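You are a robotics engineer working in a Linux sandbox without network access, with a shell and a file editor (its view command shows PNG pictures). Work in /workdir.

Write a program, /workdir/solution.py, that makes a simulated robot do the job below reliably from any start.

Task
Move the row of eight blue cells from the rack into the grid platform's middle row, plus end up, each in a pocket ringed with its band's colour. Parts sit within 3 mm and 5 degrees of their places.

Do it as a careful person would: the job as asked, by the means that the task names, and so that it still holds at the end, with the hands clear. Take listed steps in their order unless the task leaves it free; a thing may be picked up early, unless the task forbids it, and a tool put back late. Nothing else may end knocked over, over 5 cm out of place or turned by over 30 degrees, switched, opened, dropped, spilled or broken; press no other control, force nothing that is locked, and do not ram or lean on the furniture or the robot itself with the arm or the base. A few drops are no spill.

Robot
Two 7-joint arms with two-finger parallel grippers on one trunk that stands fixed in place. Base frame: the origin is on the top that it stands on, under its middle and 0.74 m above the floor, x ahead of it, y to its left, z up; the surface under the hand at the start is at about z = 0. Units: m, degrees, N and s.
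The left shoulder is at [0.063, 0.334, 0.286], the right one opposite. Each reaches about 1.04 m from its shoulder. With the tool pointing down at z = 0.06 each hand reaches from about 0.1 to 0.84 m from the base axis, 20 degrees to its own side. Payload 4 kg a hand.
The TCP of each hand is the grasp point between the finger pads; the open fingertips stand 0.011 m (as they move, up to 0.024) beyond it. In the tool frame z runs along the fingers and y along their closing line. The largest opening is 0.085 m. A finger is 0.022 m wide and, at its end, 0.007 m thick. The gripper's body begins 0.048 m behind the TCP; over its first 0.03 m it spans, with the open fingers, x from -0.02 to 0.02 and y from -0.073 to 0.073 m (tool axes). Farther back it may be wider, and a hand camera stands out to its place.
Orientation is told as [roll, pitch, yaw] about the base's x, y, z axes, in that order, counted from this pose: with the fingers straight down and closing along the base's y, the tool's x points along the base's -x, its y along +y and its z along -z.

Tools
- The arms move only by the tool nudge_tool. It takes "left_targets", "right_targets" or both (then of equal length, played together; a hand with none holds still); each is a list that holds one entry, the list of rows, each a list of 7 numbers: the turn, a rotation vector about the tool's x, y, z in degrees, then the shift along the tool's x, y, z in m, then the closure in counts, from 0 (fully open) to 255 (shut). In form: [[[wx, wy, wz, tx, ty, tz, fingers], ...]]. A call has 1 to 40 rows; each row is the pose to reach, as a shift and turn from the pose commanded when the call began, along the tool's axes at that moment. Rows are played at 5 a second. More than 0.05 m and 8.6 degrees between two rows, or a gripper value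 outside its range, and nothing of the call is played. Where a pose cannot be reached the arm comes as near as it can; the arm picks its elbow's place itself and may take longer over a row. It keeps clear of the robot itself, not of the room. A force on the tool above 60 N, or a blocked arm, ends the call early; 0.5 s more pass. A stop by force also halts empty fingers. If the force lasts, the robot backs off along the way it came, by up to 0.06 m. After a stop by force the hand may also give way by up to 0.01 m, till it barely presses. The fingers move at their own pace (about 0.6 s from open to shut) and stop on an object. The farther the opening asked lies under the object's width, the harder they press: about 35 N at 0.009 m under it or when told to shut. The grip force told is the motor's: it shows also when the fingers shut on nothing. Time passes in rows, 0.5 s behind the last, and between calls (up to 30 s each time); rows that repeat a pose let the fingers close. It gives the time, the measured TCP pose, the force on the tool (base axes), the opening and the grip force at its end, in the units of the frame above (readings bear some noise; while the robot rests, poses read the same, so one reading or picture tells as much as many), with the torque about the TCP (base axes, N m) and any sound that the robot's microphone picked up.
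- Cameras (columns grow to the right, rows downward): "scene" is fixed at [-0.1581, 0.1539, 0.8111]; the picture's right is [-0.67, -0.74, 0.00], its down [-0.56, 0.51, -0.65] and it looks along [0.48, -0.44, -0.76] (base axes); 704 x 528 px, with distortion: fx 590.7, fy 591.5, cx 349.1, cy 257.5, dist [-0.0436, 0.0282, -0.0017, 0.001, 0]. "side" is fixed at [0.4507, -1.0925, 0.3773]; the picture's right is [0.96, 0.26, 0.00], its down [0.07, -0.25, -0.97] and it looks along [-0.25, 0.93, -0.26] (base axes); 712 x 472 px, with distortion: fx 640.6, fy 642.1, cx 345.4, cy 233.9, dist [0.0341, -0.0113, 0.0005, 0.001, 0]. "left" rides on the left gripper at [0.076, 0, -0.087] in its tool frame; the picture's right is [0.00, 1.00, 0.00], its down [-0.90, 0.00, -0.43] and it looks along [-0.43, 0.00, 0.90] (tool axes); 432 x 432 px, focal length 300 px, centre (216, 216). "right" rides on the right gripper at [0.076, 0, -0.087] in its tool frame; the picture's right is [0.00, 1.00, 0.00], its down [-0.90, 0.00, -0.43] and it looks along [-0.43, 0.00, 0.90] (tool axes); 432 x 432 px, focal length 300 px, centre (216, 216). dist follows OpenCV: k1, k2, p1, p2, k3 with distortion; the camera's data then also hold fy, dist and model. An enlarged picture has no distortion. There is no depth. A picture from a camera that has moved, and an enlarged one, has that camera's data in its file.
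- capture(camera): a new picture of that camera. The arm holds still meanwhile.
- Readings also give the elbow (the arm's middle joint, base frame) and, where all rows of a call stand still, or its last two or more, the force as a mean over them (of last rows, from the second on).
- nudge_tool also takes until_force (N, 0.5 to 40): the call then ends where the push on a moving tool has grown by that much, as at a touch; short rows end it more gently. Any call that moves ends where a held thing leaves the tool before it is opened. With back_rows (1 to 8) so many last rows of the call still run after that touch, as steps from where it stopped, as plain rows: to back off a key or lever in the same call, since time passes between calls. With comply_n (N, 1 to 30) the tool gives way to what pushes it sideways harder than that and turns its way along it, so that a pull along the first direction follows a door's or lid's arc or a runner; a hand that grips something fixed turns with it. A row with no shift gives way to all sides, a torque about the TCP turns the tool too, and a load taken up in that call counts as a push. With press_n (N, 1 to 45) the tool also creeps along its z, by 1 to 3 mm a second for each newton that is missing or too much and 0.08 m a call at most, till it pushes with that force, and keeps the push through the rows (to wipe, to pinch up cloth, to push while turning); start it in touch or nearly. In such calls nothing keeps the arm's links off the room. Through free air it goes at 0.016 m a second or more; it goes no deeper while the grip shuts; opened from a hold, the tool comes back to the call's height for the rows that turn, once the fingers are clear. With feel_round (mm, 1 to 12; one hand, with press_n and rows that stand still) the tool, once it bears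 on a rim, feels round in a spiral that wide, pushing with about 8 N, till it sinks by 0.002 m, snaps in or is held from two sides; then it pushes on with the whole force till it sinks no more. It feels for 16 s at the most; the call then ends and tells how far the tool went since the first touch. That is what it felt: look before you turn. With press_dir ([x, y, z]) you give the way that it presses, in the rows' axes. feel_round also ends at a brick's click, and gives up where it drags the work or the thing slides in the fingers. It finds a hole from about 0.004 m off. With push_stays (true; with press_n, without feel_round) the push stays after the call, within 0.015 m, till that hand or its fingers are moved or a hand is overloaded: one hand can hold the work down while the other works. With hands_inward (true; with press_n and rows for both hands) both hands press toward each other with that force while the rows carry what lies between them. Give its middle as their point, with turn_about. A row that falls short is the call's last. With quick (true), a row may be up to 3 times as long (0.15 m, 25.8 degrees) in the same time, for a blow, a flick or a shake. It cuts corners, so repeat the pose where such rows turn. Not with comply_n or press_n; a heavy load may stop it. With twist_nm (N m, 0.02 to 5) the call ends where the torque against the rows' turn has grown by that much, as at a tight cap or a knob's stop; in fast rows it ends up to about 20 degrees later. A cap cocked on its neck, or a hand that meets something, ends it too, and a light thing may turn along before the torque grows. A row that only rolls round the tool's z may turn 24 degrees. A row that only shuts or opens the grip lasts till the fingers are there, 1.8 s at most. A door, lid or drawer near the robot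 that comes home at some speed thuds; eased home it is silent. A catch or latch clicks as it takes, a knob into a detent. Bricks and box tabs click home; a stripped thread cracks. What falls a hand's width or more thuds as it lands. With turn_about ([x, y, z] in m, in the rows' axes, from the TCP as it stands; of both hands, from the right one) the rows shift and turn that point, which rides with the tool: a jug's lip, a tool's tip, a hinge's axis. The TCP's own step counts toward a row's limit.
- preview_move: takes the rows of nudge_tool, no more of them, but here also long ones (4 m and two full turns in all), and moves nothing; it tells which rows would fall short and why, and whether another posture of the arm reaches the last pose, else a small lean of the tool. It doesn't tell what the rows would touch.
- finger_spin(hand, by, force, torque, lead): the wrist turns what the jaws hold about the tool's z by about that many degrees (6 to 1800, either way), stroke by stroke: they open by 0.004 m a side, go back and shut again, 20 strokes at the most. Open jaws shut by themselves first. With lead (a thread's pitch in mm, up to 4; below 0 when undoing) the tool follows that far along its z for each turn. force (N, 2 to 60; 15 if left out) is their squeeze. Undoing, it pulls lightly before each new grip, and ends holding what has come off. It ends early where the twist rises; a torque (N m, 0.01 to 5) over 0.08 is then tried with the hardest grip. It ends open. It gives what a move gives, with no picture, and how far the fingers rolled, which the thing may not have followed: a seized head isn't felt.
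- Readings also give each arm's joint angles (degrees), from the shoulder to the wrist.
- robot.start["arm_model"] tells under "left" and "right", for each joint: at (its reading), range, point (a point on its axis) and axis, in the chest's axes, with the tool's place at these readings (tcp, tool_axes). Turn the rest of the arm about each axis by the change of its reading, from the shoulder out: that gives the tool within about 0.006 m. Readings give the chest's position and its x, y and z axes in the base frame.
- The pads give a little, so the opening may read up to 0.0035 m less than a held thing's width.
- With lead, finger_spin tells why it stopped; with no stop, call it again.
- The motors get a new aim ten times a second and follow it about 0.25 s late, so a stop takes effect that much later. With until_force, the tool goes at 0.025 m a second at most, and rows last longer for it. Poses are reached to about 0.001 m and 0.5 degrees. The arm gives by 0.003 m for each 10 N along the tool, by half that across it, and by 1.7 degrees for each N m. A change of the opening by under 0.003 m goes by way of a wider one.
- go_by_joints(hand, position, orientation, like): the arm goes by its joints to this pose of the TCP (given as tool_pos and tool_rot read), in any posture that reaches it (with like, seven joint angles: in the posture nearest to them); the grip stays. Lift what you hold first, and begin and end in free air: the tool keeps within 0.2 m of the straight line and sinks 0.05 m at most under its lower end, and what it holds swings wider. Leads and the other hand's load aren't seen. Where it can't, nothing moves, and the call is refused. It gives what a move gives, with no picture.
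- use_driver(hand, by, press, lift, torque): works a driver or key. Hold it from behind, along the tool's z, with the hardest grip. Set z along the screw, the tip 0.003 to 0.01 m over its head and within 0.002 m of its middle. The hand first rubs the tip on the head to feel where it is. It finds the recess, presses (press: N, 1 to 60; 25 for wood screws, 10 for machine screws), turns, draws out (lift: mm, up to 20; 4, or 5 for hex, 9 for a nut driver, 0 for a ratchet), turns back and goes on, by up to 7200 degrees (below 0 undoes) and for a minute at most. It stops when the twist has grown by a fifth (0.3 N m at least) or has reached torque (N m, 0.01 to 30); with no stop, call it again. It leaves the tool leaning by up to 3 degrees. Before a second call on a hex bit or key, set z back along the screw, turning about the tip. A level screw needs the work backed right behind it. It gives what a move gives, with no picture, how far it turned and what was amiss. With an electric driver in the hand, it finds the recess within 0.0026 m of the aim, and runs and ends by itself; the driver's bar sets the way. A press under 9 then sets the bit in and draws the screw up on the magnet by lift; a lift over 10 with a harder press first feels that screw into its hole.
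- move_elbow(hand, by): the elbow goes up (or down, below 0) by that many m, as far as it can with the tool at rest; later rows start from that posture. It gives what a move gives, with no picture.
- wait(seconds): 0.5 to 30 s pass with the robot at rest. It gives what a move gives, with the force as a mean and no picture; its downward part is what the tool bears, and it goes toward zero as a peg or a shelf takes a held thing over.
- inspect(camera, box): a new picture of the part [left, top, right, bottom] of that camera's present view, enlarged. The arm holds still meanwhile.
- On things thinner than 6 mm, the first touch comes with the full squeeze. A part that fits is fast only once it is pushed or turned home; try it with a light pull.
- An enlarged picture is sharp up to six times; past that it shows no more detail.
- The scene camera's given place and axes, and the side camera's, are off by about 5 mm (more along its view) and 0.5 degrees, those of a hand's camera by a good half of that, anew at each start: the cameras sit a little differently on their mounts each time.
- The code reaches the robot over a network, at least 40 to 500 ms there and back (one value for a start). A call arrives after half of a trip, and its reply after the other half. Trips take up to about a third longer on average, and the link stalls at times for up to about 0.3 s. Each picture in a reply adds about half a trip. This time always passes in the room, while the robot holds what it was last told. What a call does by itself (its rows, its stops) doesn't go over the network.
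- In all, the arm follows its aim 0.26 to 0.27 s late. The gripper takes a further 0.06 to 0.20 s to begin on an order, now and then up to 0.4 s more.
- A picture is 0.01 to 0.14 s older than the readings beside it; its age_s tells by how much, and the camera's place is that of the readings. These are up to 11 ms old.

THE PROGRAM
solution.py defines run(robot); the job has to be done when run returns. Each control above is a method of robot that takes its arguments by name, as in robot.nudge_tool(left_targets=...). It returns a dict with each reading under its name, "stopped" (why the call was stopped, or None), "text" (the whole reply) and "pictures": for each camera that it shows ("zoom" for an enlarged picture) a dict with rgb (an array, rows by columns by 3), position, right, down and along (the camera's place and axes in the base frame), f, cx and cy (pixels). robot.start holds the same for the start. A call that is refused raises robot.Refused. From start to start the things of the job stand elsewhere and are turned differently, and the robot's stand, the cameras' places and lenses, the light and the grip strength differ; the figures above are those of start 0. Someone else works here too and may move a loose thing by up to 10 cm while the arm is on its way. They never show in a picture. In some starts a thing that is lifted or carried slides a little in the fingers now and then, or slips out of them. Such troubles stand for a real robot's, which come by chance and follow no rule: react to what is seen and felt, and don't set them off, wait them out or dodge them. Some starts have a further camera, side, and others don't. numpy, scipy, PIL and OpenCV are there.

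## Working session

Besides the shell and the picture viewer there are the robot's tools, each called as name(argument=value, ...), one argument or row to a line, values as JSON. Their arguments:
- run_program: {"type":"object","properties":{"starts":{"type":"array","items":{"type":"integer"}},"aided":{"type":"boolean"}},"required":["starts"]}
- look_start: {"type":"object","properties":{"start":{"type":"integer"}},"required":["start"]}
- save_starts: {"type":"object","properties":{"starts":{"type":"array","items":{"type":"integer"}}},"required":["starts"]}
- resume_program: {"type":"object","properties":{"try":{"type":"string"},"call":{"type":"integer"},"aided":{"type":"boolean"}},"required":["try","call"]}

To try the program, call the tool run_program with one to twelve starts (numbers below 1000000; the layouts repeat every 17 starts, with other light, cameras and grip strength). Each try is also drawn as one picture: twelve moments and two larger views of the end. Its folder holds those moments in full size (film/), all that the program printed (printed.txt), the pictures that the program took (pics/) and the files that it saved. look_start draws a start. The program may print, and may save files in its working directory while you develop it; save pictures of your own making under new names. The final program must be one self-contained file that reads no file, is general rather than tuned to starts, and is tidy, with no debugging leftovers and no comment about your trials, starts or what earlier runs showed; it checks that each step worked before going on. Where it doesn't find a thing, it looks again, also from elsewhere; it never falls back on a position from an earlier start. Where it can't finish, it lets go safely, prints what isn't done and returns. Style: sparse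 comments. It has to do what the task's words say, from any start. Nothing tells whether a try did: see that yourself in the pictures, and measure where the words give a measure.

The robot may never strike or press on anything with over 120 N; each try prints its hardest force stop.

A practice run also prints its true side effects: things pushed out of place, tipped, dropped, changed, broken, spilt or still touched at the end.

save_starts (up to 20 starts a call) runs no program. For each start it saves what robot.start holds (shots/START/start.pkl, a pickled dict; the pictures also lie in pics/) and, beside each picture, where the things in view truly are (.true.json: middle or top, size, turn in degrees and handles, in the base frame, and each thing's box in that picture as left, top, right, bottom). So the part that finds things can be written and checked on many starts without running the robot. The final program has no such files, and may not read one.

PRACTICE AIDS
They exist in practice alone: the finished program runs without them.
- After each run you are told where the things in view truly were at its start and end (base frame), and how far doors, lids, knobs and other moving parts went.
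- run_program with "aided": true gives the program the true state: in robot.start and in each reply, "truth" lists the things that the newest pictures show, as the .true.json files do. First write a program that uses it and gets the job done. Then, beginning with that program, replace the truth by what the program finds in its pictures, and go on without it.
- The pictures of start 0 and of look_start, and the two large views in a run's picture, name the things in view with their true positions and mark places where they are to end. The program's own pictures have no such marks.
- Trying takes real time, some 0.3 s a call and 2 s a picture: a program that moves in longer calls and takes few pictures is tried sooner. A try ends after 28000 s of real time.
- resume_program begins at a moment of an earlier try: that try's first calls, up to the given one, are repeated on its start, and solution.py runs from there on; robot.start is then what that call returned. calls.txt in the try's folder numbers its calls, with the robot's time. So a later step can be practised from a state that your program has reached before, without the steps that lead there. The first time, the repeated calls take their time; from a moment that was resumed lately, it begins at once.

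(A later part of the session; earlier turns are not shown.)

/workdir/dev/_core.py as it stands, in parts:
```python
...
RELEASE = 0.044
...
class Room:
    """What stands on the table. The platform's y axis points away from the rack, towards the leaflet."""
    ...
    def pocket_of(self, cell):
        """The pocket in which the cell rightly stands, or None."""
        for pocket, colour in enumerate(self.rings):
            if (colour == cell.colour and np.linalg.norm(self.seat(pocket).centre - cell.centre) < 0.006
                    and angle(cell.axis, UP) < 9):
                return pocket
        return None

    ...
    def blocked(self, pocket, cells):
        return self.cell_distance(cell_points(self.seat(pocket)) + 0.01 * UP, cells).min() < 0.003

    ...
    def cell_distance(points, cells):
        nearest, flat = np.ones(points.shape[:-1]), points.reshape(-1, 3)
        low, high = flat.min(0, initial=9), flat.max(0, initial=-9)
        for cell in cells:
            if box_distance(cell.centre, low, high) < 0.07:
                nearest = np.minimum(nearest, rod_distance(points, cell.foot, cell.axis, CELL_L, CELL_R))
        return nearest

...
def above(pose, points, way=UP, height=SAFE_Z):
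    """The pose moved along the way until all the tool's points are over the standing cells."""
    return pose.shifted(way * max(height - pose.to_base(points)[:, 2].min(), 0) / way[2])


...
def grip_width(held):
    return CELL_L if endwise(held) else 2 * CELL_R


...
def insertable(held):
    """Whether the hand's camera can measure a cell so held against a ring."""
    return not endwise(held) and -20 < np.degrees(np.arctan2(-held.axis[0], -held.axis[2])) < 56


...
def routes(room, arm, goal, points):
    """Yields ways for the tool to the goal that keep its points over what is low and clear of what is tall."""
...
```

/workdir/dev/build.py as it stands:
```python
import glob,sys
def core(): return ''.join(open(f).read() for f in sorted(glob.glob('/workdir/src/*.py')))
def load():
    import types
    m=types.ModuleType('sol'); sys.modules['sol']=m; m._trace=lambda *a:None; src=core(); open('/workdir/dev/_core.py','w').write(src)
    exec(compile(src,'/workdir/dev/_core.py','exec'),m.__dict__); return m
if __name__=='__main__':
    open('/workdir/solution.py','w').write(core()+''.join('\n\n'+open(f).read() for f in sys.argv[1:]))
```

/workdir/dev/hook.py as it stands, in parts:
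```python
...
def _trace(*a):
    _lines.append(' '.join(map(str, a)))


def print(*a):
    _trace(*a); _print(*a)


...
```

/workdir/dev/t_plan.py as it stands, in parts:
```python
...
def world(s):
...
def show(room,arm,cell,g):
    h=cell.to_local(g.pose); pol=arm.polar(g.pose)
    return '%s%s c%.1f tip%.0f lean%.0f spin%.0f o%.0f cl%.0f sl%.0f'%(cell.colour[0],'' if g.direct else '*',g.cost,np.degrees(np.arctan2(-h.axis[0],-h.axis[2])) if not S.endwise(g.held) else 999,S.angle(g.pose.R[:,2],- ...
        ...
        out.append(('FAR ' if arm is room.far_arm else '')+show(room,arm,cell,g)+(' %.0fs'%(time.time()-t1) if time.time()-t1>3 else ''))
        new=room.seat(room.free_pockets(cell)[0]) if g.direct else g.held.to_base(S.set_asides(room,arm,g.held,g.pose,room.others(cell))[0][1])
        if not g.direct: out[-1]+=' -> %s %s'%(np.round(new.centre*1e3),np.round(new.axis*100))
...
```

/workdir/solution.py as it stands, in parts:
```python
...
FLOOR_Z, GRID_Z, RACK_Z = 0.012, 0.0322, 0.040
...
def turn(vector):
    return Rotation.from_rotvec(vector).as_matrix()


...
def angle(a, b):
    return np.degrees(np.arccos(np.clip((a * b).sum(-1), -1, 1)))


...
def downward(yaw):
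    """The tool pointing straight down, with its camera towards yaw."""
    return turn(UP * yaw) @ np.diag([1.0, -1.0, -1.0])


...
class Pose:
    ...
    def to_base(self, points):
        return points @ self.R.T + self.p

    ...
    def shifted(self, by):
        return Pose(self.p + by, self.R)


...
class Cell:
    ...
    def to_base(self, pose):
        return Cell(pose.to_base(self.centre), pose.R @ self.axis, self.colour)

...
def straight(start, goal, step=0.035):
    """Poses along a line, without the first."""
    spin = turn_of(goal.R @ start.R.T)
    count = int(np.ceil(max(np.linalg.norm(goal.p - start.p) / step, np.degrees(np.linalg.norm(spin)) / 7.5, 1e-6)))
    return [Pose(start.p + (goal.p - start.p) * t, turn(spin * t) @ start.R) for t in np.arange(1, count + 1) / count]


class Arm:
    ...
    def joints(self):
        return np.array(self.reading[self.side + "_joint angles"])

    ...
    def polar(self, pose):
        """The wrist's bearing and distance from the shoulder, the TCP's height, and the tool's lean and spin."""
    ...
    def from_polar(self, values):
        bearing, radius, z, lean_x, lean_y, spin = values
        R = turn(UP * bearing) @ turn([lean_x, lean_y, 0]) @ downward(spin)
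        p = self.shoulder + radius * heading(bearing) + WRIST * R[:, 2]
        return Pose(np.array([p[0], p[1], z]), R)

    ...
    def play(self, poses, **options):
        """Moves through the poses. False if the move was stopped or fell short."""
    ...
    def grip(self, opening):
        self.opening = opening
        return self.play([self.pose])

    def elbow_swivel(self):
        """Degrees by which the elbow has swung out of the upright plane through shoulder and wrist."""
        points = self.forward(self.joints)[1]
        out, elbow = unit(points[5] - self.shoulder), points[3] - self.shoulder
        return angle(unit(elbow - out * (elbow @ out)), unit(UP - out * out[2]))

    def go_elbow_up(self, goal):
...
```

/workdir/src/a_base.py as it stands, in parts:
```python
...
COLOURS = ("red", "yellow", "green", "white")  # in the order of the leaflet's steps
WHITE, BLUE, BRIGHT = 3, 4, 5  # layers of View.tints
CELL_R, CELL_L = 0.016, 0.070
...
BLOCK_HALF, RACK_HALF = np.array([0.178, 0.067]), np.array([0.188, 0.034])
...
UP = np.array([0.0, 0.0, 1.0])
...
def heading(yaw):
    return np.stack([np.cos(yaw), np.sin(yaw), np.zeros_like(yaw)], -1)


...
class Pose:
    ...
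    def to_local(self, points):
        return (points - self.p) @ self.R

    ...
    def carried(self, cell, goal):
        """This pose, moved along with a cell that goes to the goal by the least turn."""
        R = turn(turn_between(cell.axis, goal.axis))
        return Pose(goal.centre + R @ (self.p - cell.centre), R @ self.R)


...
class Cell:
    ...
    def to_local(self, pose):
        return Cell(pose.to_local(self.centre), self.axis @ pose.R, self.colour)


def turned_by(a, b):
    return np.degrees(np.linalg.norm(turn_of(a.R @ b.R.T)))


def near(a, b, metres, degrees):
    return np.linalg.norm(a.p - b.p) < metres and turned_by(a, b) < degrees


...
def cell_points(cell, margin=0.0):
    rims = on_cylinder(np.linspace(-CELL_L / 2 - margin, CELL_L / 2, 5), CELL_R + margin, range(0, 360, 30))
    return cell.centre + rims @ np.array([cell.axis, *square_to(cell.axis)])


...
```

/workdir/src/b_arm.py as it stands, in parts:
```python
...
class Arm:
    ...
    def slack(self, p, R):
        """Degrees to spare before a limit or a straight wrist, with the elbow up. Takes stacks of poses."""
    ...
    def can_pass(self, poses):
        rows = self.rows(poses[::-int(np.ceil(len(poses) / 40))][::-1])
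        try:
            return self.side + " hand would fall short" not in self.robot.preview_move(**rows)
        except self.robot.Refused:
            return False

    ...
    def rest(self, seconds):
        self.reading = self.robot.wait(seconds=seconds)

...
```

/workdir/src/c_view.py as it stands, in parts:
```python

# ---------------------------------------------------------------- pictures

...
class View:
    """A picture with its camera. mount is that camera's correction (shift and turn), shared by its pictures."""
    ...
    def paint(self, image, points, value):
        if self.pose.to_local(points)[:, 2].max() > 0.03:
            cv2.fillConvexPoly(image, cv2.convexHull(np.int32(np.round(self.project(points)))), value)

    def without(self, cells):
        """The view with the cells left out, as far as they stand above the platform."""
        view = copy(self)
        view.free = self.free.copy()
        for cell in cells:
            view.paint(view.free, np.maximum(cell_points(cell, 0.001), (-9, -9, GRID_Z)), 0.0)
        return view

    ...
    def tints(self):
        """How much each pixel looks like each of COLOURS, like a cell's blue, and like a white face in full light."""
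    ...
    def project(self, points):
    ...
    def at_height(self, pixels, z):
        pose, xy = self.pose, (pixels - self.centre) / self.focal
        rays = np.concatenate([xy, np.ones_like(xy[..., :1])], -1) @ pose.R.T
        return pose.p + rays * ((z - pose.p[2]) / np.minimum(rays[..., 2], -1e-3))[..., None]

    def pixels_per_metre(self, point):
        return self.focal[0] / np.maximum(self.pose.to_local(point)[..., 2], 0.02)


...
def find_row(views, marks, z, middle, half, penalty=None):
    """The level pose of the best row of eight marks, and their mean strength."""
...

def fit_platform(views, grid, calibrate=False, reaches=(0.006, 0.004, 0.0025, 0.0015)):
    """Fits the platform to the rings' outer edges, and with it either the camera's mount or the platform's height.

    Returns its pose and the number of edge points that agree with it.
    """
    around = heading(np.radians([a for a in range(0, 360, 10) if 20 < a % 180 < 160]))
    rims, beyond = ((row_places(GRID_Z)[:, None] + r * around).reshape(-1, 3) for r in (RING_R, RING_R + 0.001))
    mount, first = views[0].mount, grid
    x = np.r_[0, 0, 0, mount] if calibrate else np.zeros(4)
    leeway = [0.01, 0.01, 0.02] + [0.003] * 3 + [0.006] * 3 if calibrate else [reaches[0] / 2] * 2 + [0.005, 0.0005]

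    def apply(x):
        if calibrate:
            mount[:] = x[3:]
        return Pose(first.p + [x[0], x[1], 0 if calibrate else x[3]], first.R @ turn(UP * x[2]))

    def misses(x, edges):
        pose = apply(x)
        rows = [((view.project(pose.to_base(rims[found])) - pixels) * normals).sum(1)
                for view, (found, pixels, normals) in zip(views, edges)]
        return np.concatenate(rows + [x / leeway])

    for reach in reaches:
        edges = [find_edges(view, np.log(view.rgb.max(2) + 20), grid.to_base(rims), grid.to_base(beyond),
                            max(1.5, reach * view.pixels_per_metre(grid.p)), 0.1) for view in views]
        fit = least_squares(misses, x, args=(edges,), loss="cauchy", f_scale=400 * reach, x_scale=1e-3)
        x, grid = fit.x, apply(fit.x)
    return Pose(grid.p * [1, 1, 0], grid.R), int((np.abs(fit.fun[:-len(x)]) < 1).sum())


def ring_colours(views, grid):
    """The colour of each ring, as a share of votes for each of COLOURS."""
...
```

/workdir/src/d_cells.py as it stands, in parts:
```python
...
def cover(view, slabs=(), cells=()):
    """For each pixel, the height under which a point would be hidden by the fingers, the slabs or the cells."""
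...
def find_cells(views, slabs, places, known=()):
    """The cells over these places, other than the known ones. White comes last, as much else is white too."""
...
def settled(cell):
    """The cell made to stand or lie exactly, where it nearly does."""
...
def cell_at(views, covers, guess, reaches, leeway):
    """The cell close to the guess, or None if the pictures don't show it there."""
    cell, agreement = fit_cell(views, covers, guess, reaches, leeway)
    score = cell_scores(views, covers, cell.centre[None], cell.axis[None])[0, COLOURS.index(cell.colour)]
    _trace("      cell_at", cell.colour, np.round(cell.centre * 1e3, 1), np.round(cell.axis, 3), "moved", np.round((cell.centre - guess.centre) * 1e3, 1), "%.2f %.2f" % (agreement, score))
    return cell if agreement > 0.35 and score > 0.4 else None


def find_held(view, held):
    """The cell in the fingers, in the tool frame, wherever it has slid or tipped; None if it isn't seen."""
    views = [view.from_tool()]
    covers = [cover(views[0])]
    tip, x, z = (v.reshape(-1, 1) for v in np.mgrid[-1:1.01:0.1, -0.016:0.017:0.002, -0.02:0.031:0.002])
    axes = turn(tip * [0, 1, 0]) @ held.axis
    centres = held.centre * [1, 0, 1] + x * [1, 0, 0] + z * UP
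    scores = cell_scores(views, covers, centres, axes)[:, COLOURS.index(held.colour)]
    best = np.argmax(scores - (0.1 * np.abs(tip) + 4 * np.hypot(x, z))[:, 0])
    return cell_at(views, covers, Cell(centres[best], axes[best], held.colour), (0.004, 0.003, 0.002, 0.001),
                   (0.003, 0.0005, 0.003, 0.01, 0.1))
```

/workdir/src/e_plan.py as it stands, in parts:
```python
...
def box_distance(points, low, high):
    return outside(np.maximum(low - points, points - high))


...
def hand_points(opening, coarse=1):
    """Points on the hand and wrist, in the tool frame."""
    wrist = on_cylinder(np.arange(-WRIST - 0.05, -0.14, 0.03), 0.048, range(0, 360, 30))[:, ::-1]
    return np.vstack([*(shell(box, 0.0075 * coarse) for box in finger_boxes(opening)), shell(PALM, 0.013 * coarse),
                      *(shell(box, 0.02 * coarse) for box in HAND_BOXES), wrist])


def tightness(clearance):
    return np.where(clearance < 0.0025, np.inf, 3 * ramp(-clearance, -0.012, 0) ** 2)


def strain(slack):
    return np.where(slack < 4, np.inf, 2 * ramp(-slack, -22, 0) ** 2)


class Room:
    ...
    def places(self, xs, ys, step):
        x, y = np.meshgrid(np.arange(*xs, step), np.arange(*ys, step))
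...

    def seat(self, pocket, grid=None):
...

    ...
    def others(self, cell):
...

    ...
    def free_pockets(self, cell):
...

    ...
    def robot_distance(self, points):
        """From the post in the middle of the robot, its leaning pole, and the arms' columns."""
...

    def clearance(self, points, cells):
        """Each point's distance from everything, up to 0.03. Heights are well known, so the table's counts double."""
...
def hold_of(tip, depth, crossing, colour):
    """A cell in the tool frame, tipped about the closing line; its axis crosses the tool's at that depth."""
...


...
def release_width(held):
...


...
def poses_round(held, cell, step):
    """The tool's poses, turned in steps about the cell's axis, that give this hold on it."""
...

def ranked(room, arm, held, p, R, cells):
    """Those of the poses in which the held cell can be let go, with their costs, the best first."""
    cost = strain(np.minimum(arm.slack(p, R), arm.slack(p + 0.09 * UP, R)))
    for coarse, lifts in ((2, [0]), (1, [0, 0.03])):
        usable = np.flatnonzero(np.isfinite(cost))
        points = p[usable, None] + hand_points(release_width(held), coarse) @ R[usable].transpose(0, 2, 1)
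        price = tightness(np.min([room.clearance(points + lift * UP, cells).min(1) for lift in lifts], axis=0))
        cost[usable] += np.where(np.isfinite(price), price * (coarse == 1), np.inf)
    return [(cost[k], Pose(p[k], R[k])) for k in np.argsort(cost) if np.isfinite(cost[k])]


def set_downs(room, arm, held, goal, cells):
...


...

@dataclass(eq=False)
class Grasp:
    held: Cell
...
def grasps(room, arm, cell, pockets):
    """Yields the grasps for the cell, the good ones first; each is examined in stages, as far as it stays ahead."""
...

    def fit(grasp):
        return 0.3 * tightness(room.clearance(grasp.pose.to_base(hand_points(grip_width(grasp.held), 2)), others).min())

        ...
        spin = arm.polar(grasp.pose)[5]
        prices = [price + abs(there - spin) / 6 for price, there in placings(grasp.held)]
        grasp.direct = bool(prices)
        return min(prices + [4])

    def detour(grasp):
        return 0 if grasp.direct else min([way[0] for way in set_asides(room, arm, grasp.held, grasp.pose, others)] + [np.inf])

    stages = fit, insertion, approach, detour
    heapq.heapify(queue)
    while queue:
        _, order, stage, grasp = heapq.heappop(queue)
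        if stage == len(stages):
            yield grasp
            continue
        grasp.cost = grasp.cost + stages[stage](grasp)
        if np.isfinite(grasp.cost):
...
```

```bash
cd /workdir && python3 - <<'EOF'
E='src/e_plan.py'; s=open(E).read()
a=s.index("def ranked("); b=s.index("@dataclass(eq=False)\nclass Grasp")
s=s[:a]+'''def set_downs(room, arm, held, goal, cells, step=10):
    """The poses in which the held cell can be let go at the goal, with their costs, the best first."""
    p, R = poses_round(held, goal, step)
    cost = strain(np.minimum(arm.slack(p, R), arm.slack(p + 0.09 * UP, R))) + np.where(R[:, 2, 2] > -0.4, np.inf, 0)
    for coarse, lifts in ((2, [0]), (1, [0, 0.03])):
        usable = np.flatnonzero(np.isfinite(cost))
        if len(usable):
            points = p[usable, None] + hand_points(release_width(held), coarse) @ R[usable].transpose(0, 2, 1)
            cost[usable] += tightness(np.min([room.clearance(points + z * UP, cells).min(1) for z in lifts], axis=0)) / 2
    return [(cost[k], Pose(p[k], R[k])) for k in np.argsort(cost) if np.isfinite(cost[k])]


def spare_spots(room, arm, cells):
    """Free places on the table that this arm and the near one both reach, the handiest first."""
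    spots = room.places((-0.4, 0.41), (-0.36, 0.0), 0.02)
    low = spots + 0.02 * UP
    free = np.min([*(np.linalg.norm(low - cell.centre, axis=1) - 0.035 for cell in cells), room.robot_distance(low) - 0.06,
                   box_distance(room.grid.to_local(low), (-0.2, -0.1, -1), (0.2, 0.1, 1)),
                   box_distance(room.rack.to_local(low), (*-RACK_HALF, -1), (*RACK_HALF, 1))], axis=0)
    radius, own = (np.linalg.norm((spots - one.shoulder)[:, :2], axis=1) for one in (room.near_arm, arm))
    cost = (20 * np.maximum(0.07 - free, 0) + 5 * np.maximum(np.abs(radius - 0.43) - 0.06, 0)
            + 5 * np.maximum(own - 0.7, 0) + np.linalg.norm(spots - room.grid.p, axis=1))
    chosen = []
    for k in np.argsort(cost):
        if free[k] > 0.04 and len(chosen) < 6 and all(np.linalg.norm(spots[k] - spot) > 0.08 for spot in chosen):
            chosen.append(spots[k])
    return chosen


def staging(room, arm, cells):
    """Ways for a cell to stand or lie on the table from which the near arm takes it well, each with its cost."""
    options = []
    for spot in spare_spots(room, arm, cells):
        lying = [(1, Cell(spot + CELL_R * UP, axis, ""), hold_of(45, 0.018, 0.0175, ""), 180)
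                 for axis in heading(np.radians(np.arange(0, 360, 15)))]
        for extra, cell, held, step in [(0, Cell(spot + CELL_L / 2 * UP, UP, ""), hold_of(0, 0.017, 0.005, ""), 45), *lying]:
            options += [(extra + cost, cell) for cost, _ in set_downs(room, room.near_arm, held, cell, cells, step)[:1]]
    return sorted(options, key=lambda option: option[0])


def set_asides(room, arm, held, options, cells):
    """The poses that put the held cell down in one of these ways, with their costs, the best first."""
    ways = []
    for extra, goal in options:
        if ways and extra > min(way[0] for way in ways) - 0.3:
            break
        ways += [(extra + cost, pose) for cost, pose in set_downs(room, arm, held, goal, cells, 15)]
    return sorted(ways, key=lambda way: way[0])


'''+s[b:]
a=s.index("    def detour("); b=s.index("    stages = fit")
s=s[:a]+'''    def detour(grasp):
        return 0 if grasp.direct else aside_cost(grasp.held)

'''+s[b:]
s=s.replace('''    def fit(grasp):''','''    options = lru_cache(None)(lambda: staging(room, arm, others))

    @lru_cache(None)
    def aside_cost(held):
        return min([cost for cost, _ in set_asides(room, arm, held, options(), others)] + [np.inf])

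    def fit(grasp):''')
open(E,'w').write(s)
s=open('dev/t_plan.py').read()
s=s.replace("S.set_asides(room,arm,g.held,g.pose,room.others(cell))","S.set_asides(room,arm,g.held,S.staging(room,arm,room.others(cell)),room.others(cell))")
open('dev/t_plan.py','w').write(s)
EOF
cd dev; python3 t_plan.py 0 15 | tr '|' '\n' | grep -E "\*|LEFT|lean[45]"
cat > t_ly.py <<'EOF'
from t_plan import *
for s in (0,15):
    room,arm=world(s)
    for cell in [c for c in room.cells if c.axis[2]<.3]:
        room,arm=world(s); cell=[c for c in room.cells if np.allclose(c.centre,cell.centre)][0]
        room.cells=[cell]+[room.seat(k) for k in range(8) if k!=2*S.COLOURS.index(cell.colour)+1]
        for arm in (room.near_arm,room.far_arm):
            t=time.time(); print(s,arm.side,[show(room,arm,cell,g) for g in S.islice(S.grasps(room,arm,cell,room.free_pockets(cell)),5)],'%.0fs'%(time.time()-t))
EOF
python3 t_ly.py
```

```text
0 26s LEFT 0 r c0.8 tip30 lean30 spin-0 o56 cl12 sl21 
 y* c9.1 tip120 lean30 spin41 o56 cl11 sl11 3s -> [ 541. -350.   16.] [  -0. -100.    0.] 
 FAR g* c9.8 tip999 lean7 spin-13 o85 cl7 sl30 5s -> [ 541. -350.   16.] [-26. -97.   0.] 
 g* c6.7 tip-45 lean45 spin-73 o56 cl12 sl46 -> [ 527. -449.   35.] [  0.   0. 100.] 
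15 14s LEFT 0 r c0.4 tip10 lean10 spin39 o56 cl12 sl23 
 w c1.6 tip37 lean4 spin54 o56 cl12 sl29 6s 
 FAR w* c8.5 tip999 lean15 spin17 o85 cl7 sl38 4s -> [580. -75.  16.] [ 50. -87.   0.] 
0 right [] 1s
0 left ['g* c9.8 tip999 lean7 spin-13 o85 cl7 sl30', 'g* c9.9 tip999 lean15 spin-12 o85 cl7 sl41', 'g* c10.1 tip999 lean22 spin-11 o85 cl7 sl47', 'g* c10.5 tip999 lean30 spin-10 o85 cl7 sl36', 'g* c10.9 tip120 lean31 spin63 o47 cl6 sl49'] 3s
0 right ['y* c9.1 tip120 lean30 spin41 o56 cl11 sl11', 'y* c9.2 tip120 lean30 spin39 o56 cl10 sl16', 'y* c9.5 tip90 lean15 spin79 o56 cl9 sl9', 'y* c9.5 tip-90 lean15 spin-101 o56 cl9 sl9', 'y* c10.0 tip120 lean31 spin48 o56 cl7 sl21'] 2s
0 left ['y* c9.2 tip120 lean30 spin120 o56 cl11 sl21', 'y* c9.3 tip120 lean30 spin119 o56 cl10 sl24', 'y* c9.9 tip-120 lean30 spin-61 o56 cl12 sl24', 'y* c10.1 tip-120 lean30 spin-60 o56 cl12 sl21', 'y* c10.5 tip120 lean31 spin120 o56 cl7 sl24'] 2s
15 right [] 1s
15 left ['w* c8.5 tip999 lean15 spin17 o85 cl7 sl38', 'w* c8.6 tip999 lean8 spin18 o85 cl7 sl27', 'w* c8.8 tip999 lean23 spin15 o85 cl7 sl49'] 2s
```

```bash
cd /workdir && cat > src/f_job.py <<'EOF'


# ---------------------------------------------------------------- the job

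STEPS = 30
LOOK_Z, PARK_Z = 0.30, 0.42
OVER_RIM = GRID_Z - FLOOR_Z + 0.005
# Where to look on the platform's axes, x counted away from the arm, and where the camera should face there.
SURVEY = ((0.13, -0.13, 90), (0.13, -0.13, 10), (-0.14, -0.16, 20), (-0.13, -0.13, 120))
SEARCH = [(x, y, yaw) for x, y in ((-0.3, -0.1), (0.33, -0.08), (0.3, -0.3), (0.05, -0.32), (0.0, -0.02), (0.52, -0.15),
                                   (-0.45, -0.2)) for yaw in (90, 0)]


class Setback(Exception):
    """A step didn't go as planned, so the table has to be looked at again."""


class Job:
    def __init__(self, robot):
        self.robot = robot
        self.arms = [Arm(robot, side) for side in ("left", "right")]
        self.mounts = {camera: np.zeros(6) for camera in ("scene", "side", "left", "right")}
        self.room = self.arm = self.held = None
        self.fresh = False  # the table was surveyed, and nothing has been touched since
        self.failures = []  # where grasps have failed

    # -- moving

    def points(self):
        if self.held is None:
            return hand_points(self.arm.opening, 2)
        load = cell_points(self.held)
        return np.vstack([hand_points(grip_width(self.held), 2), load, load + 0.012 * UP])

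    def move(self, poses, **options):
        if not self.arm.play(poses + poses[-1:], **options):
            raise Setback("a move was stopped or fell short")

    def travel(self, goal, then=()):
        """Goes to the goal by a clear route, provided that the arm could go on through the further poses."""
        for poses in islice(routes(self.room, self.arm, goal, self.points()), 3):
            if self.arm.can_pass([*poses, *then]):
                self.move(poses)
                return True
        return False

    def rise(self):
        self.move([above(self.arm.pose, self.points())])

    def park(self, arm):
        """Lifts an arm and swings it out to its own side of the table."""
        arm.rest(0.5)
        here, room = arm.pose, self.room
        bearing, *_, spin = arm.polar(here)
        bearings = np.radians(np.arange(-130, 131, 2))
        if room:
            outward = (room.grid.to_local(arm.shoulder + 0.4 * heading(bearings))[:, 1] + 0.145) * (1, -1)[arm is room.near_arm]
            aside = bearings[np.argmin(np.abs(bearings - bearing) + 30 * np.maximum(0.405 - outward, 0))]
        else:
            aside = bearing + 0.4 * np.sign(arm.shoulder[1])
        lifted = here.shifted(max(0.33 - here.p[2], 0) * UP)
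        high, parked = (arm.from_polar([b, 0.4, PARK_Z, 0, 0, spin]) for b in (bearing, aside))
        arm.play([lifted, *arm.swing(lifted, high, arm.joints[6]), *arm.swing(high, parked, arm.joints[6])])

    def change_to(self, arm):
        if self.arm:
            self.go_over(0, -0.1, 90)
        self.park(self.arms[arm is self.arms[0]])
        arm.rest(0.5)
        self.arm, self.fresh = arm, False

    def go_over(self, x, y, yaw):
        """Brings the hand's camera high over a place by the platform, facing as nearly that way as the arm allows."""
        arm, grid = self.arm, self.room.grid
        away = np.array([-np.sign(grid.to_local(arm.shoulder)[0]), 1, 1])
        offsets = np.radians(sorted(range(-180, 180, 10), key=abs))
        facing_ways = (heading(np.radians(yaw) + offsets) * away) @ grid.R.T
        p = grid.to_base(away * [x, y, LOOK_Z]) + 0.06 * facing_ways
        R = np.array([downward(np.arctan2(way[1], way[0])) for way in facing_ways])
        clear = self.room.clearance(p[:, None] + self.points() @ R.transpose(0, 2, 1), []).min(1) > 0.02
        for k in np.flatnonzero(clear & (arm.slack(p, R) > 12))[:6:2]:
            goal = Pose(p[k], R[k])
            if arm.elbow_swivel() > 20 and arm.pose.p[2] > 0.24 and arm.go_elbow_up(goal) or self.travel(goal):
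                return True
        return False

    # -- looking

    def look(self, box=None):
        arm = self.arm
        arm.rest(0.5)
        if self.held is not None and arm.width < 0.02:
            self.held = None
            raise Setback("the cell has slipped out of the fingers")
        reply = self.robot.inspect(camera=arm.side, box=box) if box else self.robot.capture(camera=arm.side)
        return View(reply["pictures"]["zoom" if box else arm.side], self.mounts[arm.side], arm)

    def look_from(self, stops):
        views = []
        for stop in stops:
            if self.go_over(*stop):
                view = self.look()
                views.append(view.without([self.held.to_base(view.tool)] if self.held else []))
        return views

    def locate(self, pictures):
        """Finds the platform and the rack roughly, in pictures of the whole table."""
        views = [View(picture, self.mounts[camera]) for camera, picture in pictures.items()]
        grid, _, view = max(((*find_row([view], ring_marks, GRID_Z, (0.4, 0), 0.5), view) for view in views),
                            key=lambda found: found[1])
        rack = find_rack([view], grid)
        if grid.to_local(rack.p)[1] > 0:
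            grid = Pose(grid.p, grid.R @ turn(UP * np.pi))
        self.room = Room(grid, rack, self.arms)

    def survey(self):
        """Measures the platform, the rack and all cells with the hand's camera."""
        room, views = self.room, self.look_from(SURVEY)
        if len(views) < 2:
            raise Setback("the platform can't be looked at")
        mount, seated = self.mounts[self.arm.side], [cell for cell in room.cells if room.pocket_of(cell) is not None]
        bare, calibrate = [view.without(seated) for view in views], not mount.any()
        grid, support = fit_platform(bare, room.grid, calibrate) if room.rings else (None, 0)
        if support < 25 * len(views):
            mount *= not calibrate
            grid = find_row(views, ring_marks, GRID_Z, room.grid.p, 0.26)[0]
            grid = Pose(grid.p, grid.R @ turn(UP * np.pi * (grid.R[:, 1] @ room.grid.R[:, 1] < 0)))
            grid, support = fit_platform(views, grid, calibrate)
        rings = room.rings or [COLOURS[k] for k in ring_colours(views, grid).argmax(1)]
        _trace("survey", len(views), support, np.round(grid.p * 1e3, 1), np.round(mount * 1e3, 1), rings)
        if support < 25 * len(views) or any(rings.count(colour) != 2 for colour in COLOURS):
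            mount *= not calibrate
            raise Setback("the platform's rings aren't seen")
        room.grid, room.rings, room.rack = grid, rings, find_rack(views, grid)

        covers = [cover(view, room.slabs) for view in views]
        room.cells = [room.seat(pocket) for pocket in range(8) if is_seated(views, covers, room.seat(pocket))]
        self.add_cells(views, room.places((-0.42, 0.42), (-0.44, 0.09), 0.005))
        for first in range(0, len(SEARCH), 2):
            if len(room.cells) + (self.held is not None) < 8 and (views := self.look_from(SEARCH[first:first + 2])):
                self.add_cells(views, room.places((-0.7, 0.7), (-0.44, 0.11), 0.005))
        self.fresh = True
        _trace("rack", np.round(grid.to_local(room.rack.p) * 1e3), [(c.colour, room.pocket_of(c), np.round(c.centre * 1e3).tolist(), round(angle(c.axis, UP))) for c in room.cells])

    def add_cells(self, views, places):
        room = self.room
        if len(room.cells) < 8:
            for cell in map(settled, find_cells(views, room.slabs, places, room.cells)):
                if (sum(other.colour == cell.colour for other in room.cells) < 2
                        and room.cell_distance(cell.centre[None], room.cells)[0] > 0.008):
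                    room.cells.append(cell)

    def check_surroundings(self, view, place):
        """Makes sure that no cell has come to be near this place since the survey."""
        known = self.room.cells + ([self.held.to_base(view.tool)] if self.held else [])
        area = stray_blue(view, known, place, self.room.grid)
        _trace("      stray", round(area * 1e6))
        if not self.fresh and area > 0.0003:
            raise Setback("a cell stands where none was")

    # -- taking a cell

    def loose_cells(self):
        """The cells still to be moved, in the order of the leaflet, but for those that only wait for a pocket."""
        room = self.room
        cells = [cell for cell in room.cells if room.pocket_of(cell) is None
                 and (room.free_pockets(cell) or any(room.blocked(pocket, [cell]) for pocket in range(8)))]
        return sorted(cells, key=lambda cell: COLOURS.index(cell.colour))

    def grasps_for(self, arm, cell):
        for grasp in grasps(self.room, arm, cell, self.room.free_pockets(cell)):
            if sum(near(grasp.pose, pose, 0.012, 12) for side, pose in self.failures if side == arm.side) < 2:
                yield grasp

    def choose(self):
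        """The arm and the cell to go on with: the first that is easy, else the easiest."""
        options = []
        for extra, arm in ((0, self.room.near_arm), (4, self.room.far_arm)):
            for cell in self.loose_cells():
                if grasp := next(self.grasps_for(arm, cell), None):
                    options.append((grasp.cost + extra * (arm is not self.arm or grasp.direct), arm, cell))
                    if grasp.cost < 2.5:
                        break
            if options and min(option[0] for option in options) < 8:
                break
        return min(options, key=lambda option: option[0])[1:] if options else (None, None)

    def take(self, cell):
        """Goes to the cell, measures it from close by and lifts it; or just notes where it is, if that was off."""
        arm, room = self.arm, self.room
        if arm.elbow_swivel() > 20:
            self.go_over(0, -0.1, 90)
            self.go_over(0, -0.1, 90)
        for grasp in islice(self.grasps_for(arm, cell), 12):
            arm.opening = grasp.opening
            if self.travel(grasp.hover, straight(grasp.hover, grasp.pose, 0.02)):
                break
            self.failures += [(arm.side, grasp.pose)] * 2
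        else:
            return
        _trace("take", cell.colour, np.round(cell.centre * 1e3), "cost %.1f" % grasp.cost, grasp.direct, np.round(grasp.held.axis, 2), grasp.opening)
        self.failures.append((arm.side, grasp.pose))
        view = self.look()
        swing = 0.01 if abs(cell.axis[2]) == 1 else 0.05
        seen = cell_at([view], [cover(view, room.slabs)], cell, (0.005, 0.003, 0.002, 0.001), (0.004, 0.004, 0.0005, swing, swing))
        if seen is None:
            raise Setback("the cell is no longer where it was")
        seen = settled(seen)
        room.cells = room.others(cell) + [seen]
        self.check_surroundings(view, seen.centre)
        if np.linalg.norm(seen.centre - cell.centre) > 0.004 or angle(seen.axis, cell.axis) > 8:
            return
        hover, pose = grasp.hover.carried(cell, seen), grasp.pose.carried(cell, seen)
        self.fresh = False
        self.move([hover])
        reached = arm.play([pose, pose], until_force=7)
        if reached:
            arm.grip(0)
        if not reached or abs(arm.width - grip_width(grasp.held)) > 0.005:
            arm.grip(grasp.opening)
            self.move([hover])
            raise Setback("the fingers didn't get round the cell")
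        self.held, room.cells = seen.to_local(arm.pose), room.others(seen)
        self.rise()

    # -- putting it down

    def let_go(self):
        self.arm.grip(release_width(self.held))
        self.held, self.fresh = None, False
        self.rise()

    def hover_at(self, ways):
        """Goes over the best of these set-down poses that the arm can get to, and returns its entry."""
        here = self.arm.pose
        for way in sorted(ways, key=lambda way: way[0] + turned_by(way[1], here) / 300)[:10]:
            hover = above(way[1], self.points())
            if self.travel(hover, straight(hover, way[1], 0.02)):
                return way
        return None

    def measure(self, view, pocket, reaches):
        """Measures the held cell and its pocket in one picture. Returns where the cell has to go."""
        room, held = self.room, find_held(view, self.held)
        if held is None:
            raise Setback("the cell isn't seen in the fingers")
        self.held = held
        grid, support = fit_platform([view.without([*room.cells, held.to_base(view.tool)])], room.grid, reaches=reaches)
        _trace("      platform", support, np.round((room.seat(pocket, grid).centre - room.seat(pocket).centre) * 1e3, 2))
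        if support < 6:
            raise Setback("the platform is no longer where it was")
        return room.seat(pocket, grid)

    def look_at_foot(self, view):
        u, v = np.clip(view.project(self.held.to_base(view.tool).centre - 0.008 * self.held.to_base(view.tool).axis),
                       115, np.array(view.free.shape[::-1]) - 115)
        return self.look([int(u) - 115, int(v) - 115, int(u) + 115, int(v) + 115])

    def insert(self):
        """Puts the held cell into a pocket of its colour. False if it can't be done with this hold."""
        arm, room = self.arm, self.room
        for attempt in range(5):
            pockets = room.free_pockets(self.held) if insertable(self.held) else []
            way = self.hover_at([(cost + pocket / 4, pose, pocket) for pocket in pockets
                                 for cost, pose in set_downs(room, arm, self.held, room.seat(pocket), room.cells)])
            if way is None:
                return False
            (_, planned, pocket), wide = way, self.look()
            seat = self.measure(wide, pocket, (0.004, 0.002, 0.0012))
            self.check_surroundings(wide, seat.centre)
            for step in range(4):
                goal = arm.pose.carried(self.held.to_base(arm.pose), seat)
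                _trace("   aim", pocket, np.round((goal.p - arm.pose.p) * 1e3, 2), "%.2f" % turned_by(goal, arm.pose))
                if not near(goal, planned, 0.004, 4) and room.clearance(goal.to_base(hand_points(RELEASE)), room.cells).min() < 0.003:
                    break
                if near(goal.shifted(OVER_RIM * UP), arm.pose, 0.0006, 1.2) or step == 3:
                    if self.press_in(goal, feel=attempt > 0):
                        self.let_go()
                        self.confirm(pocket)
                        return True
                    break
                if step == 0:
                    self.move([above(goal, self.points())])
                self.move([goal.shifted(OVER_RIM * UP)], until_force=7)
                seat = self.measure(self.look_at_foot(wide), pocket, (0.002, 0.0012, 0.0012))
            self.rise()
        return False

    def press_in(self, goal, feel):
        """Lowers the cell into its pocket, if asked feeling for the hole. True if it has gone in."""
        arm, bottom = self.arm, goal.shifted(0.0007 * UP)
        arm.play([bottom], until_force=12)
        if feel and arm.pose.p[2] > goal.p[2] + 0.012:
            arm.play([arm.pose] * 3, press_n=10, feel_round=4, press_dir=(-UP @ arm.pose.R).tolist())
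        _trace("   in", np.round((arm.pose.p - goal.p) * 1e3, 1), arm.reading[arm.side + "_ft_force"])
        return arm.pose.p[2] < goal.p[2] + 0.006

    def confirm(self, pocket):
        view, seat = self.look(), self.room.seat(pocket)
        if not is_seated([view], [cover(view, self.room.slabs)], seat):
            raise Setback("the cell isn't seen in its pocket")
        self.room.cells.append(seat)

    def set_aside(self):
        arm, room = self.arm, self.room
        way = self.hover_at(set_asides(room, arm, self.held, staging(room, arm, room.cells), room.cells))
        if way is None:
            raise Setback("there is no place to put the cell down")
        cell = self.held.to_base(way[1])
        _trace("aside", np.round(cell.centre * 1e3), np.round(cell.axis, 2))
        self.check_surroundings(self.look(), cell.centre)
        arm.play([way[1].shifted(-0.002 * UP)], until_force=4)
        _trace("   down", np.round((arm.pose.p - way[1].p) * 1e3, 1))
        self.let_go()
        room.cells.append(cell)
        if arm is room.far_arm:
            self.change_to(room.near_arm)
        self.survey()

    # -- the whole

    def set_up(self):
        """Finds the platform, if need be looking again with the arms out of the way, and surveys the table."""
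        pictures = {"scene": self.robot.start["pictures"]["scene"]}
        for _ in range(3):
            try:
                self.locate(pictures)
                self.change_to(self.room.near_arm)
                return self.survey()
            except Setback as setback:
                print("Looking again:", setback)
            self.room = self.arm = None
            for arm in self.arms:
                self.park(arm)
            pictures = {camera: self.robot.capture(camera=camera)["pictures"][camera] for camera in self.robot.start["pictures"]}

    def step(self):
        """Moves one cell. False when nothing more can or need be done."""
        if self.held is None:
            arm, cell = self.choose()
            if cell is None and self.fresh:
                return False
            if arm not in (None, self.arm):
                self.change_to(arm)
            if cell is None or not self.fresh and self.arm.pose.p[2] > LOOK_Z + 0.02:
                self.survey()
            else:
                self.take(cell)
        if self.held is not None and not self.insert():
            self.set_aside()
        return True

    def work(self):
        self.set_up()
        if self.room is None:
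            return
        upset = False
        for _ in range(STEPS):
            try:
                if upset:
                    self.arm.rest(3)
                    self.held = self.held if self.arm.width > 0.02 else None
                    self.rise()
                    self.survey()
                upset = False
                if not self.step():
                    break
            except Setback as setback:
                print("Looking again:", setback)
                upset = True

    def leave(self):
        """Puts down what is still held and takes the hand clear."""
        if self.arm is None:
            return
        if self.held is not None:
            try:
                self.set_aside()
            except Setback:
                if self.held is not None:
                    self.arm.play([self.arm.pose.shifted(-self.arm.pose.p[2] * UP)], until_force=4)
                    self.arm.grip(release_width(self.held))
        here = self.arm.pose
        self.arm.play([here.shifted(max(0.2 - here.p[2], 0) * UP)])

    def report(self):
        if self.room is None:
            return print("Not done: the platform wasn't found.")
        filled = {self.room.pocket_of(cell) for cell in self.room.cells}
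        empty = [colour for pocket, colour in enumerate(self.room.rings) if pocket not in filled]
        print("Not done: no cell in these pockets: " + ", ".join(empty) if empty else "Done: all eight cells are in their pockets.")


def run(robot):
    job = Job(robot)
    try:
        job.work()
    except robot.Refused as refusal:
        print("The robot refused a call:", refusal)
    job.leave()
    job.report()
EOF
python3 - <<'EOF'
C='/workdir/src/c_view.py'; s=open(C).read()
s=s.replace('''def fit_platform(''','''def find_rack(views, grid):
    def penalty(places):
        local = np.abs(grid.to_local(places))
        return (local[..., 1] < 0.09) + 0.5 * local[..., 0]

    return find_row(views, hole_marks, RACK_Z, grid.p, 0.42, penalty)[0]


def fit_platform(''')
open(C,'w').write(s)
D='/workdir/src/d_cells.py'; s=open(D).read()
s=s.replace('''def find_held(''','''def is_seated(views, covers, seat):
    cell = cell_at(views, covers, seat, (0.003, 0.002), (0.0007, 0.0007, 0.004, 0.02, 0.02))
    return cell is not None and np.linalg.norm(cell.centre - seat.centre) < 0.003


def stray_blue(view, cells, place, grid):
    """The area of blue near the place, and short of the leaflet, that none of these cells accounts for."""
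    free = view.free.copy()
    for cell in cells:
        view.paint(free, cell_points(cell, 0.004), 0.0)
    blue = cv2.erode(view.tints[..., BLUE] * free, np.ones((7, 7))) > 0.6
    points = view.at_height(np.argwhere(blue)[:, ::-1], 0.04)
    points = points[(np.linalg.norm((points - place)[:, :2], axis=1) < 0.13) & (grid.to_local(points)[:, 1] < 0.07)]
    return (view.pixels_per_metre(points) ** -2.0).sum()


def find_held(''')
open(D,'w').write(s)
EOF
python3 dev/build.py dev/hook.py && python3 -c "import ast;ast.parse(open('solution.py').read())" && wc -l solution.py
```

```text
1500 solution.py
```

run_program(
  starts=[2,15],
  aided=true,
)

```text
start 2: the program ran to its end; ended at 1033 s after 651 calls; force stops 0; side effects: none; picture: runs/009_start2/film.png
truly, at the start (base frame, m): green-banded cell middle [0.189, -0.229, 0.035], turned -125.0 degrees; red-banded cell middle [0.328, -0.226, 0.035], turned -14.0 degrees; white-banded cell middle [0.391, -0.081, 0.044], turned 80.0 degrees; yellow-banded cell middle [0.308, -0.08, 0.044], turned -95.0 degrees; white-banded cell middle [0.218, -0.06, 0.047], turned 73.0 degrees; red-banded cell middle [0.39, -0.194, 0.035], turned 104.0 degrees; green-banded cell middle [0.259, -0.229, 0.035], turned 123.0 degrees; yellow-banded cell middle [0.503, -0.191, 0.035], turned 13.0 degrees; leaflet middle [0.426, 0.23, 0.133], turned -2.0 degrees; cell rack middle [0.3, -0.131, 0.02], turned 0.0 degrees
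truly, at the end (base frame, m): green-banded cell middle [0.322, 0.025, 0.047], turned -130.0 degrees; red-banded cell middle [0.146, 0.025, 0.047], turned -15.0 degrees; white-banded cell middle [0.41, 0.025, 0.047], turned -15.0 degrees; yellow-banded cell middle [0.278, 0.025, 0.047], turned -179.0 degrees; white-banded cell middle [0.454, 0.025, 0.047], turned -9.0 degrees; red-banded cell middle [0.19, 0.025, 0.047], turned 28.0 degrees; green-banded cell middle [0.366, 0.025, 0.047], turned 107.0 degrees; yellow-banded cell middle [0.234, 0.025, 0.047], turned -57.0 degrees; cell rack middle [0.3, -0.131, 0.02], turned 0.0 degrees; leaflet middle [0.426, 0.23, 0.133], turned -2.0 degrees
Looking again: a move was stopped or fell short
Looking again: a move was stopped or fell short
Looking again: the cell isn't seen in its pocket
Looking again: the cell isn't seen in the fingers
Looking again: a move was stopped or fell short
Looking again: the cell isn't seen in the fingers
Looking again: the cell is no longer where it was
Not done: no cell in these pockets: red
real 1453 cpu 142

start 15: the program ran to its end; ended at 1107 s after 745 calls; force stops 0; side effects: none; picture: runs/009_start15/film.png
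truly, at the start (base frame, m): green-banded cell middle [0.161, -0.062, 0.047], turned -120.0 degrees; red-banded cell middle [0.361, -0.204, 0.035], turned -54.0 degrees; white-banded cell middle [0.037, -0.075, 0.016], turned -75.0 degrees; yellow-banded cell middle [0.293, -0.058, 0.047], turned -117.0 degrees; white-banded cell middle [0.417, -0.08, 0.044], turned 167.0 degrees; red-banded cell middle [0.46, -0.205, 0.035], turned -137.0 degrees; green-banded cell middle [0.269, -0.207, 0.035], turned -132.0 degrees; yellow-banded cell middle [0.53, -0.189, 0.035], turned 51.0 degrees; leaflet middle [0.427, 0.228, 0.133], turned -1.0 degrees; red tape roll middle [0.7, 0.28, 0.007], turned 0.0 degrees; yellow tape roll middle [0.785, 0.28, 0.007], turned 0.0 degrees; green tape roll middle [0.74, 0.365, 0.007], turned 0.0 degrees; cell rack middle [0.3, -0.13, 0.02], turned 0.0 degrees; white tape roll middle [0.825, 0.365, 0.007], turned 0.0 degrees
truly, at the end (base frame, m): green-banded cell middle [0.366, 0.025, 0.047], turned 175.0 degrees; red-banded cell middle [0.146, 0.025, 0.047], turned -60.0 degrees; white-banded cell middle [0.037, -0.075, 0.016], turned -75.0 degrees; yellow-banded cell middle [0.278, 0.025, 0.047], turned -80.0 degrees; white-banded cell middle [0.41, 0.025, 0.047], turned 67.0 degrees; red-banded cell middle [0.191, 0.025, 0.047], turned 147.0 degrees; green-banded cell middle [0.322, 0.025, 0.047], turned -165.0 degrees; yellow-banded cell middle [0.234, 0.025, 0.047], turned 63.0 degrees
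Looking again: a move was stopped or fell short
Looking again: a move was stopped or fell short
Looking again: the cell has slipped out of the fingers
Looking again: a move was stopped or fell short
Looking again: the platform can't be looked at
Looking again: the cell is no longer where it was
Looking again: the cell is no longer where it was
Looking again: the cell is no longer where it was
Looking again: the cell is no longer where it was
Looking again: the cell is no longer where it was
Not done: no cell in these pockets: yellow, yellow, white
real 1736 cpu 185
```

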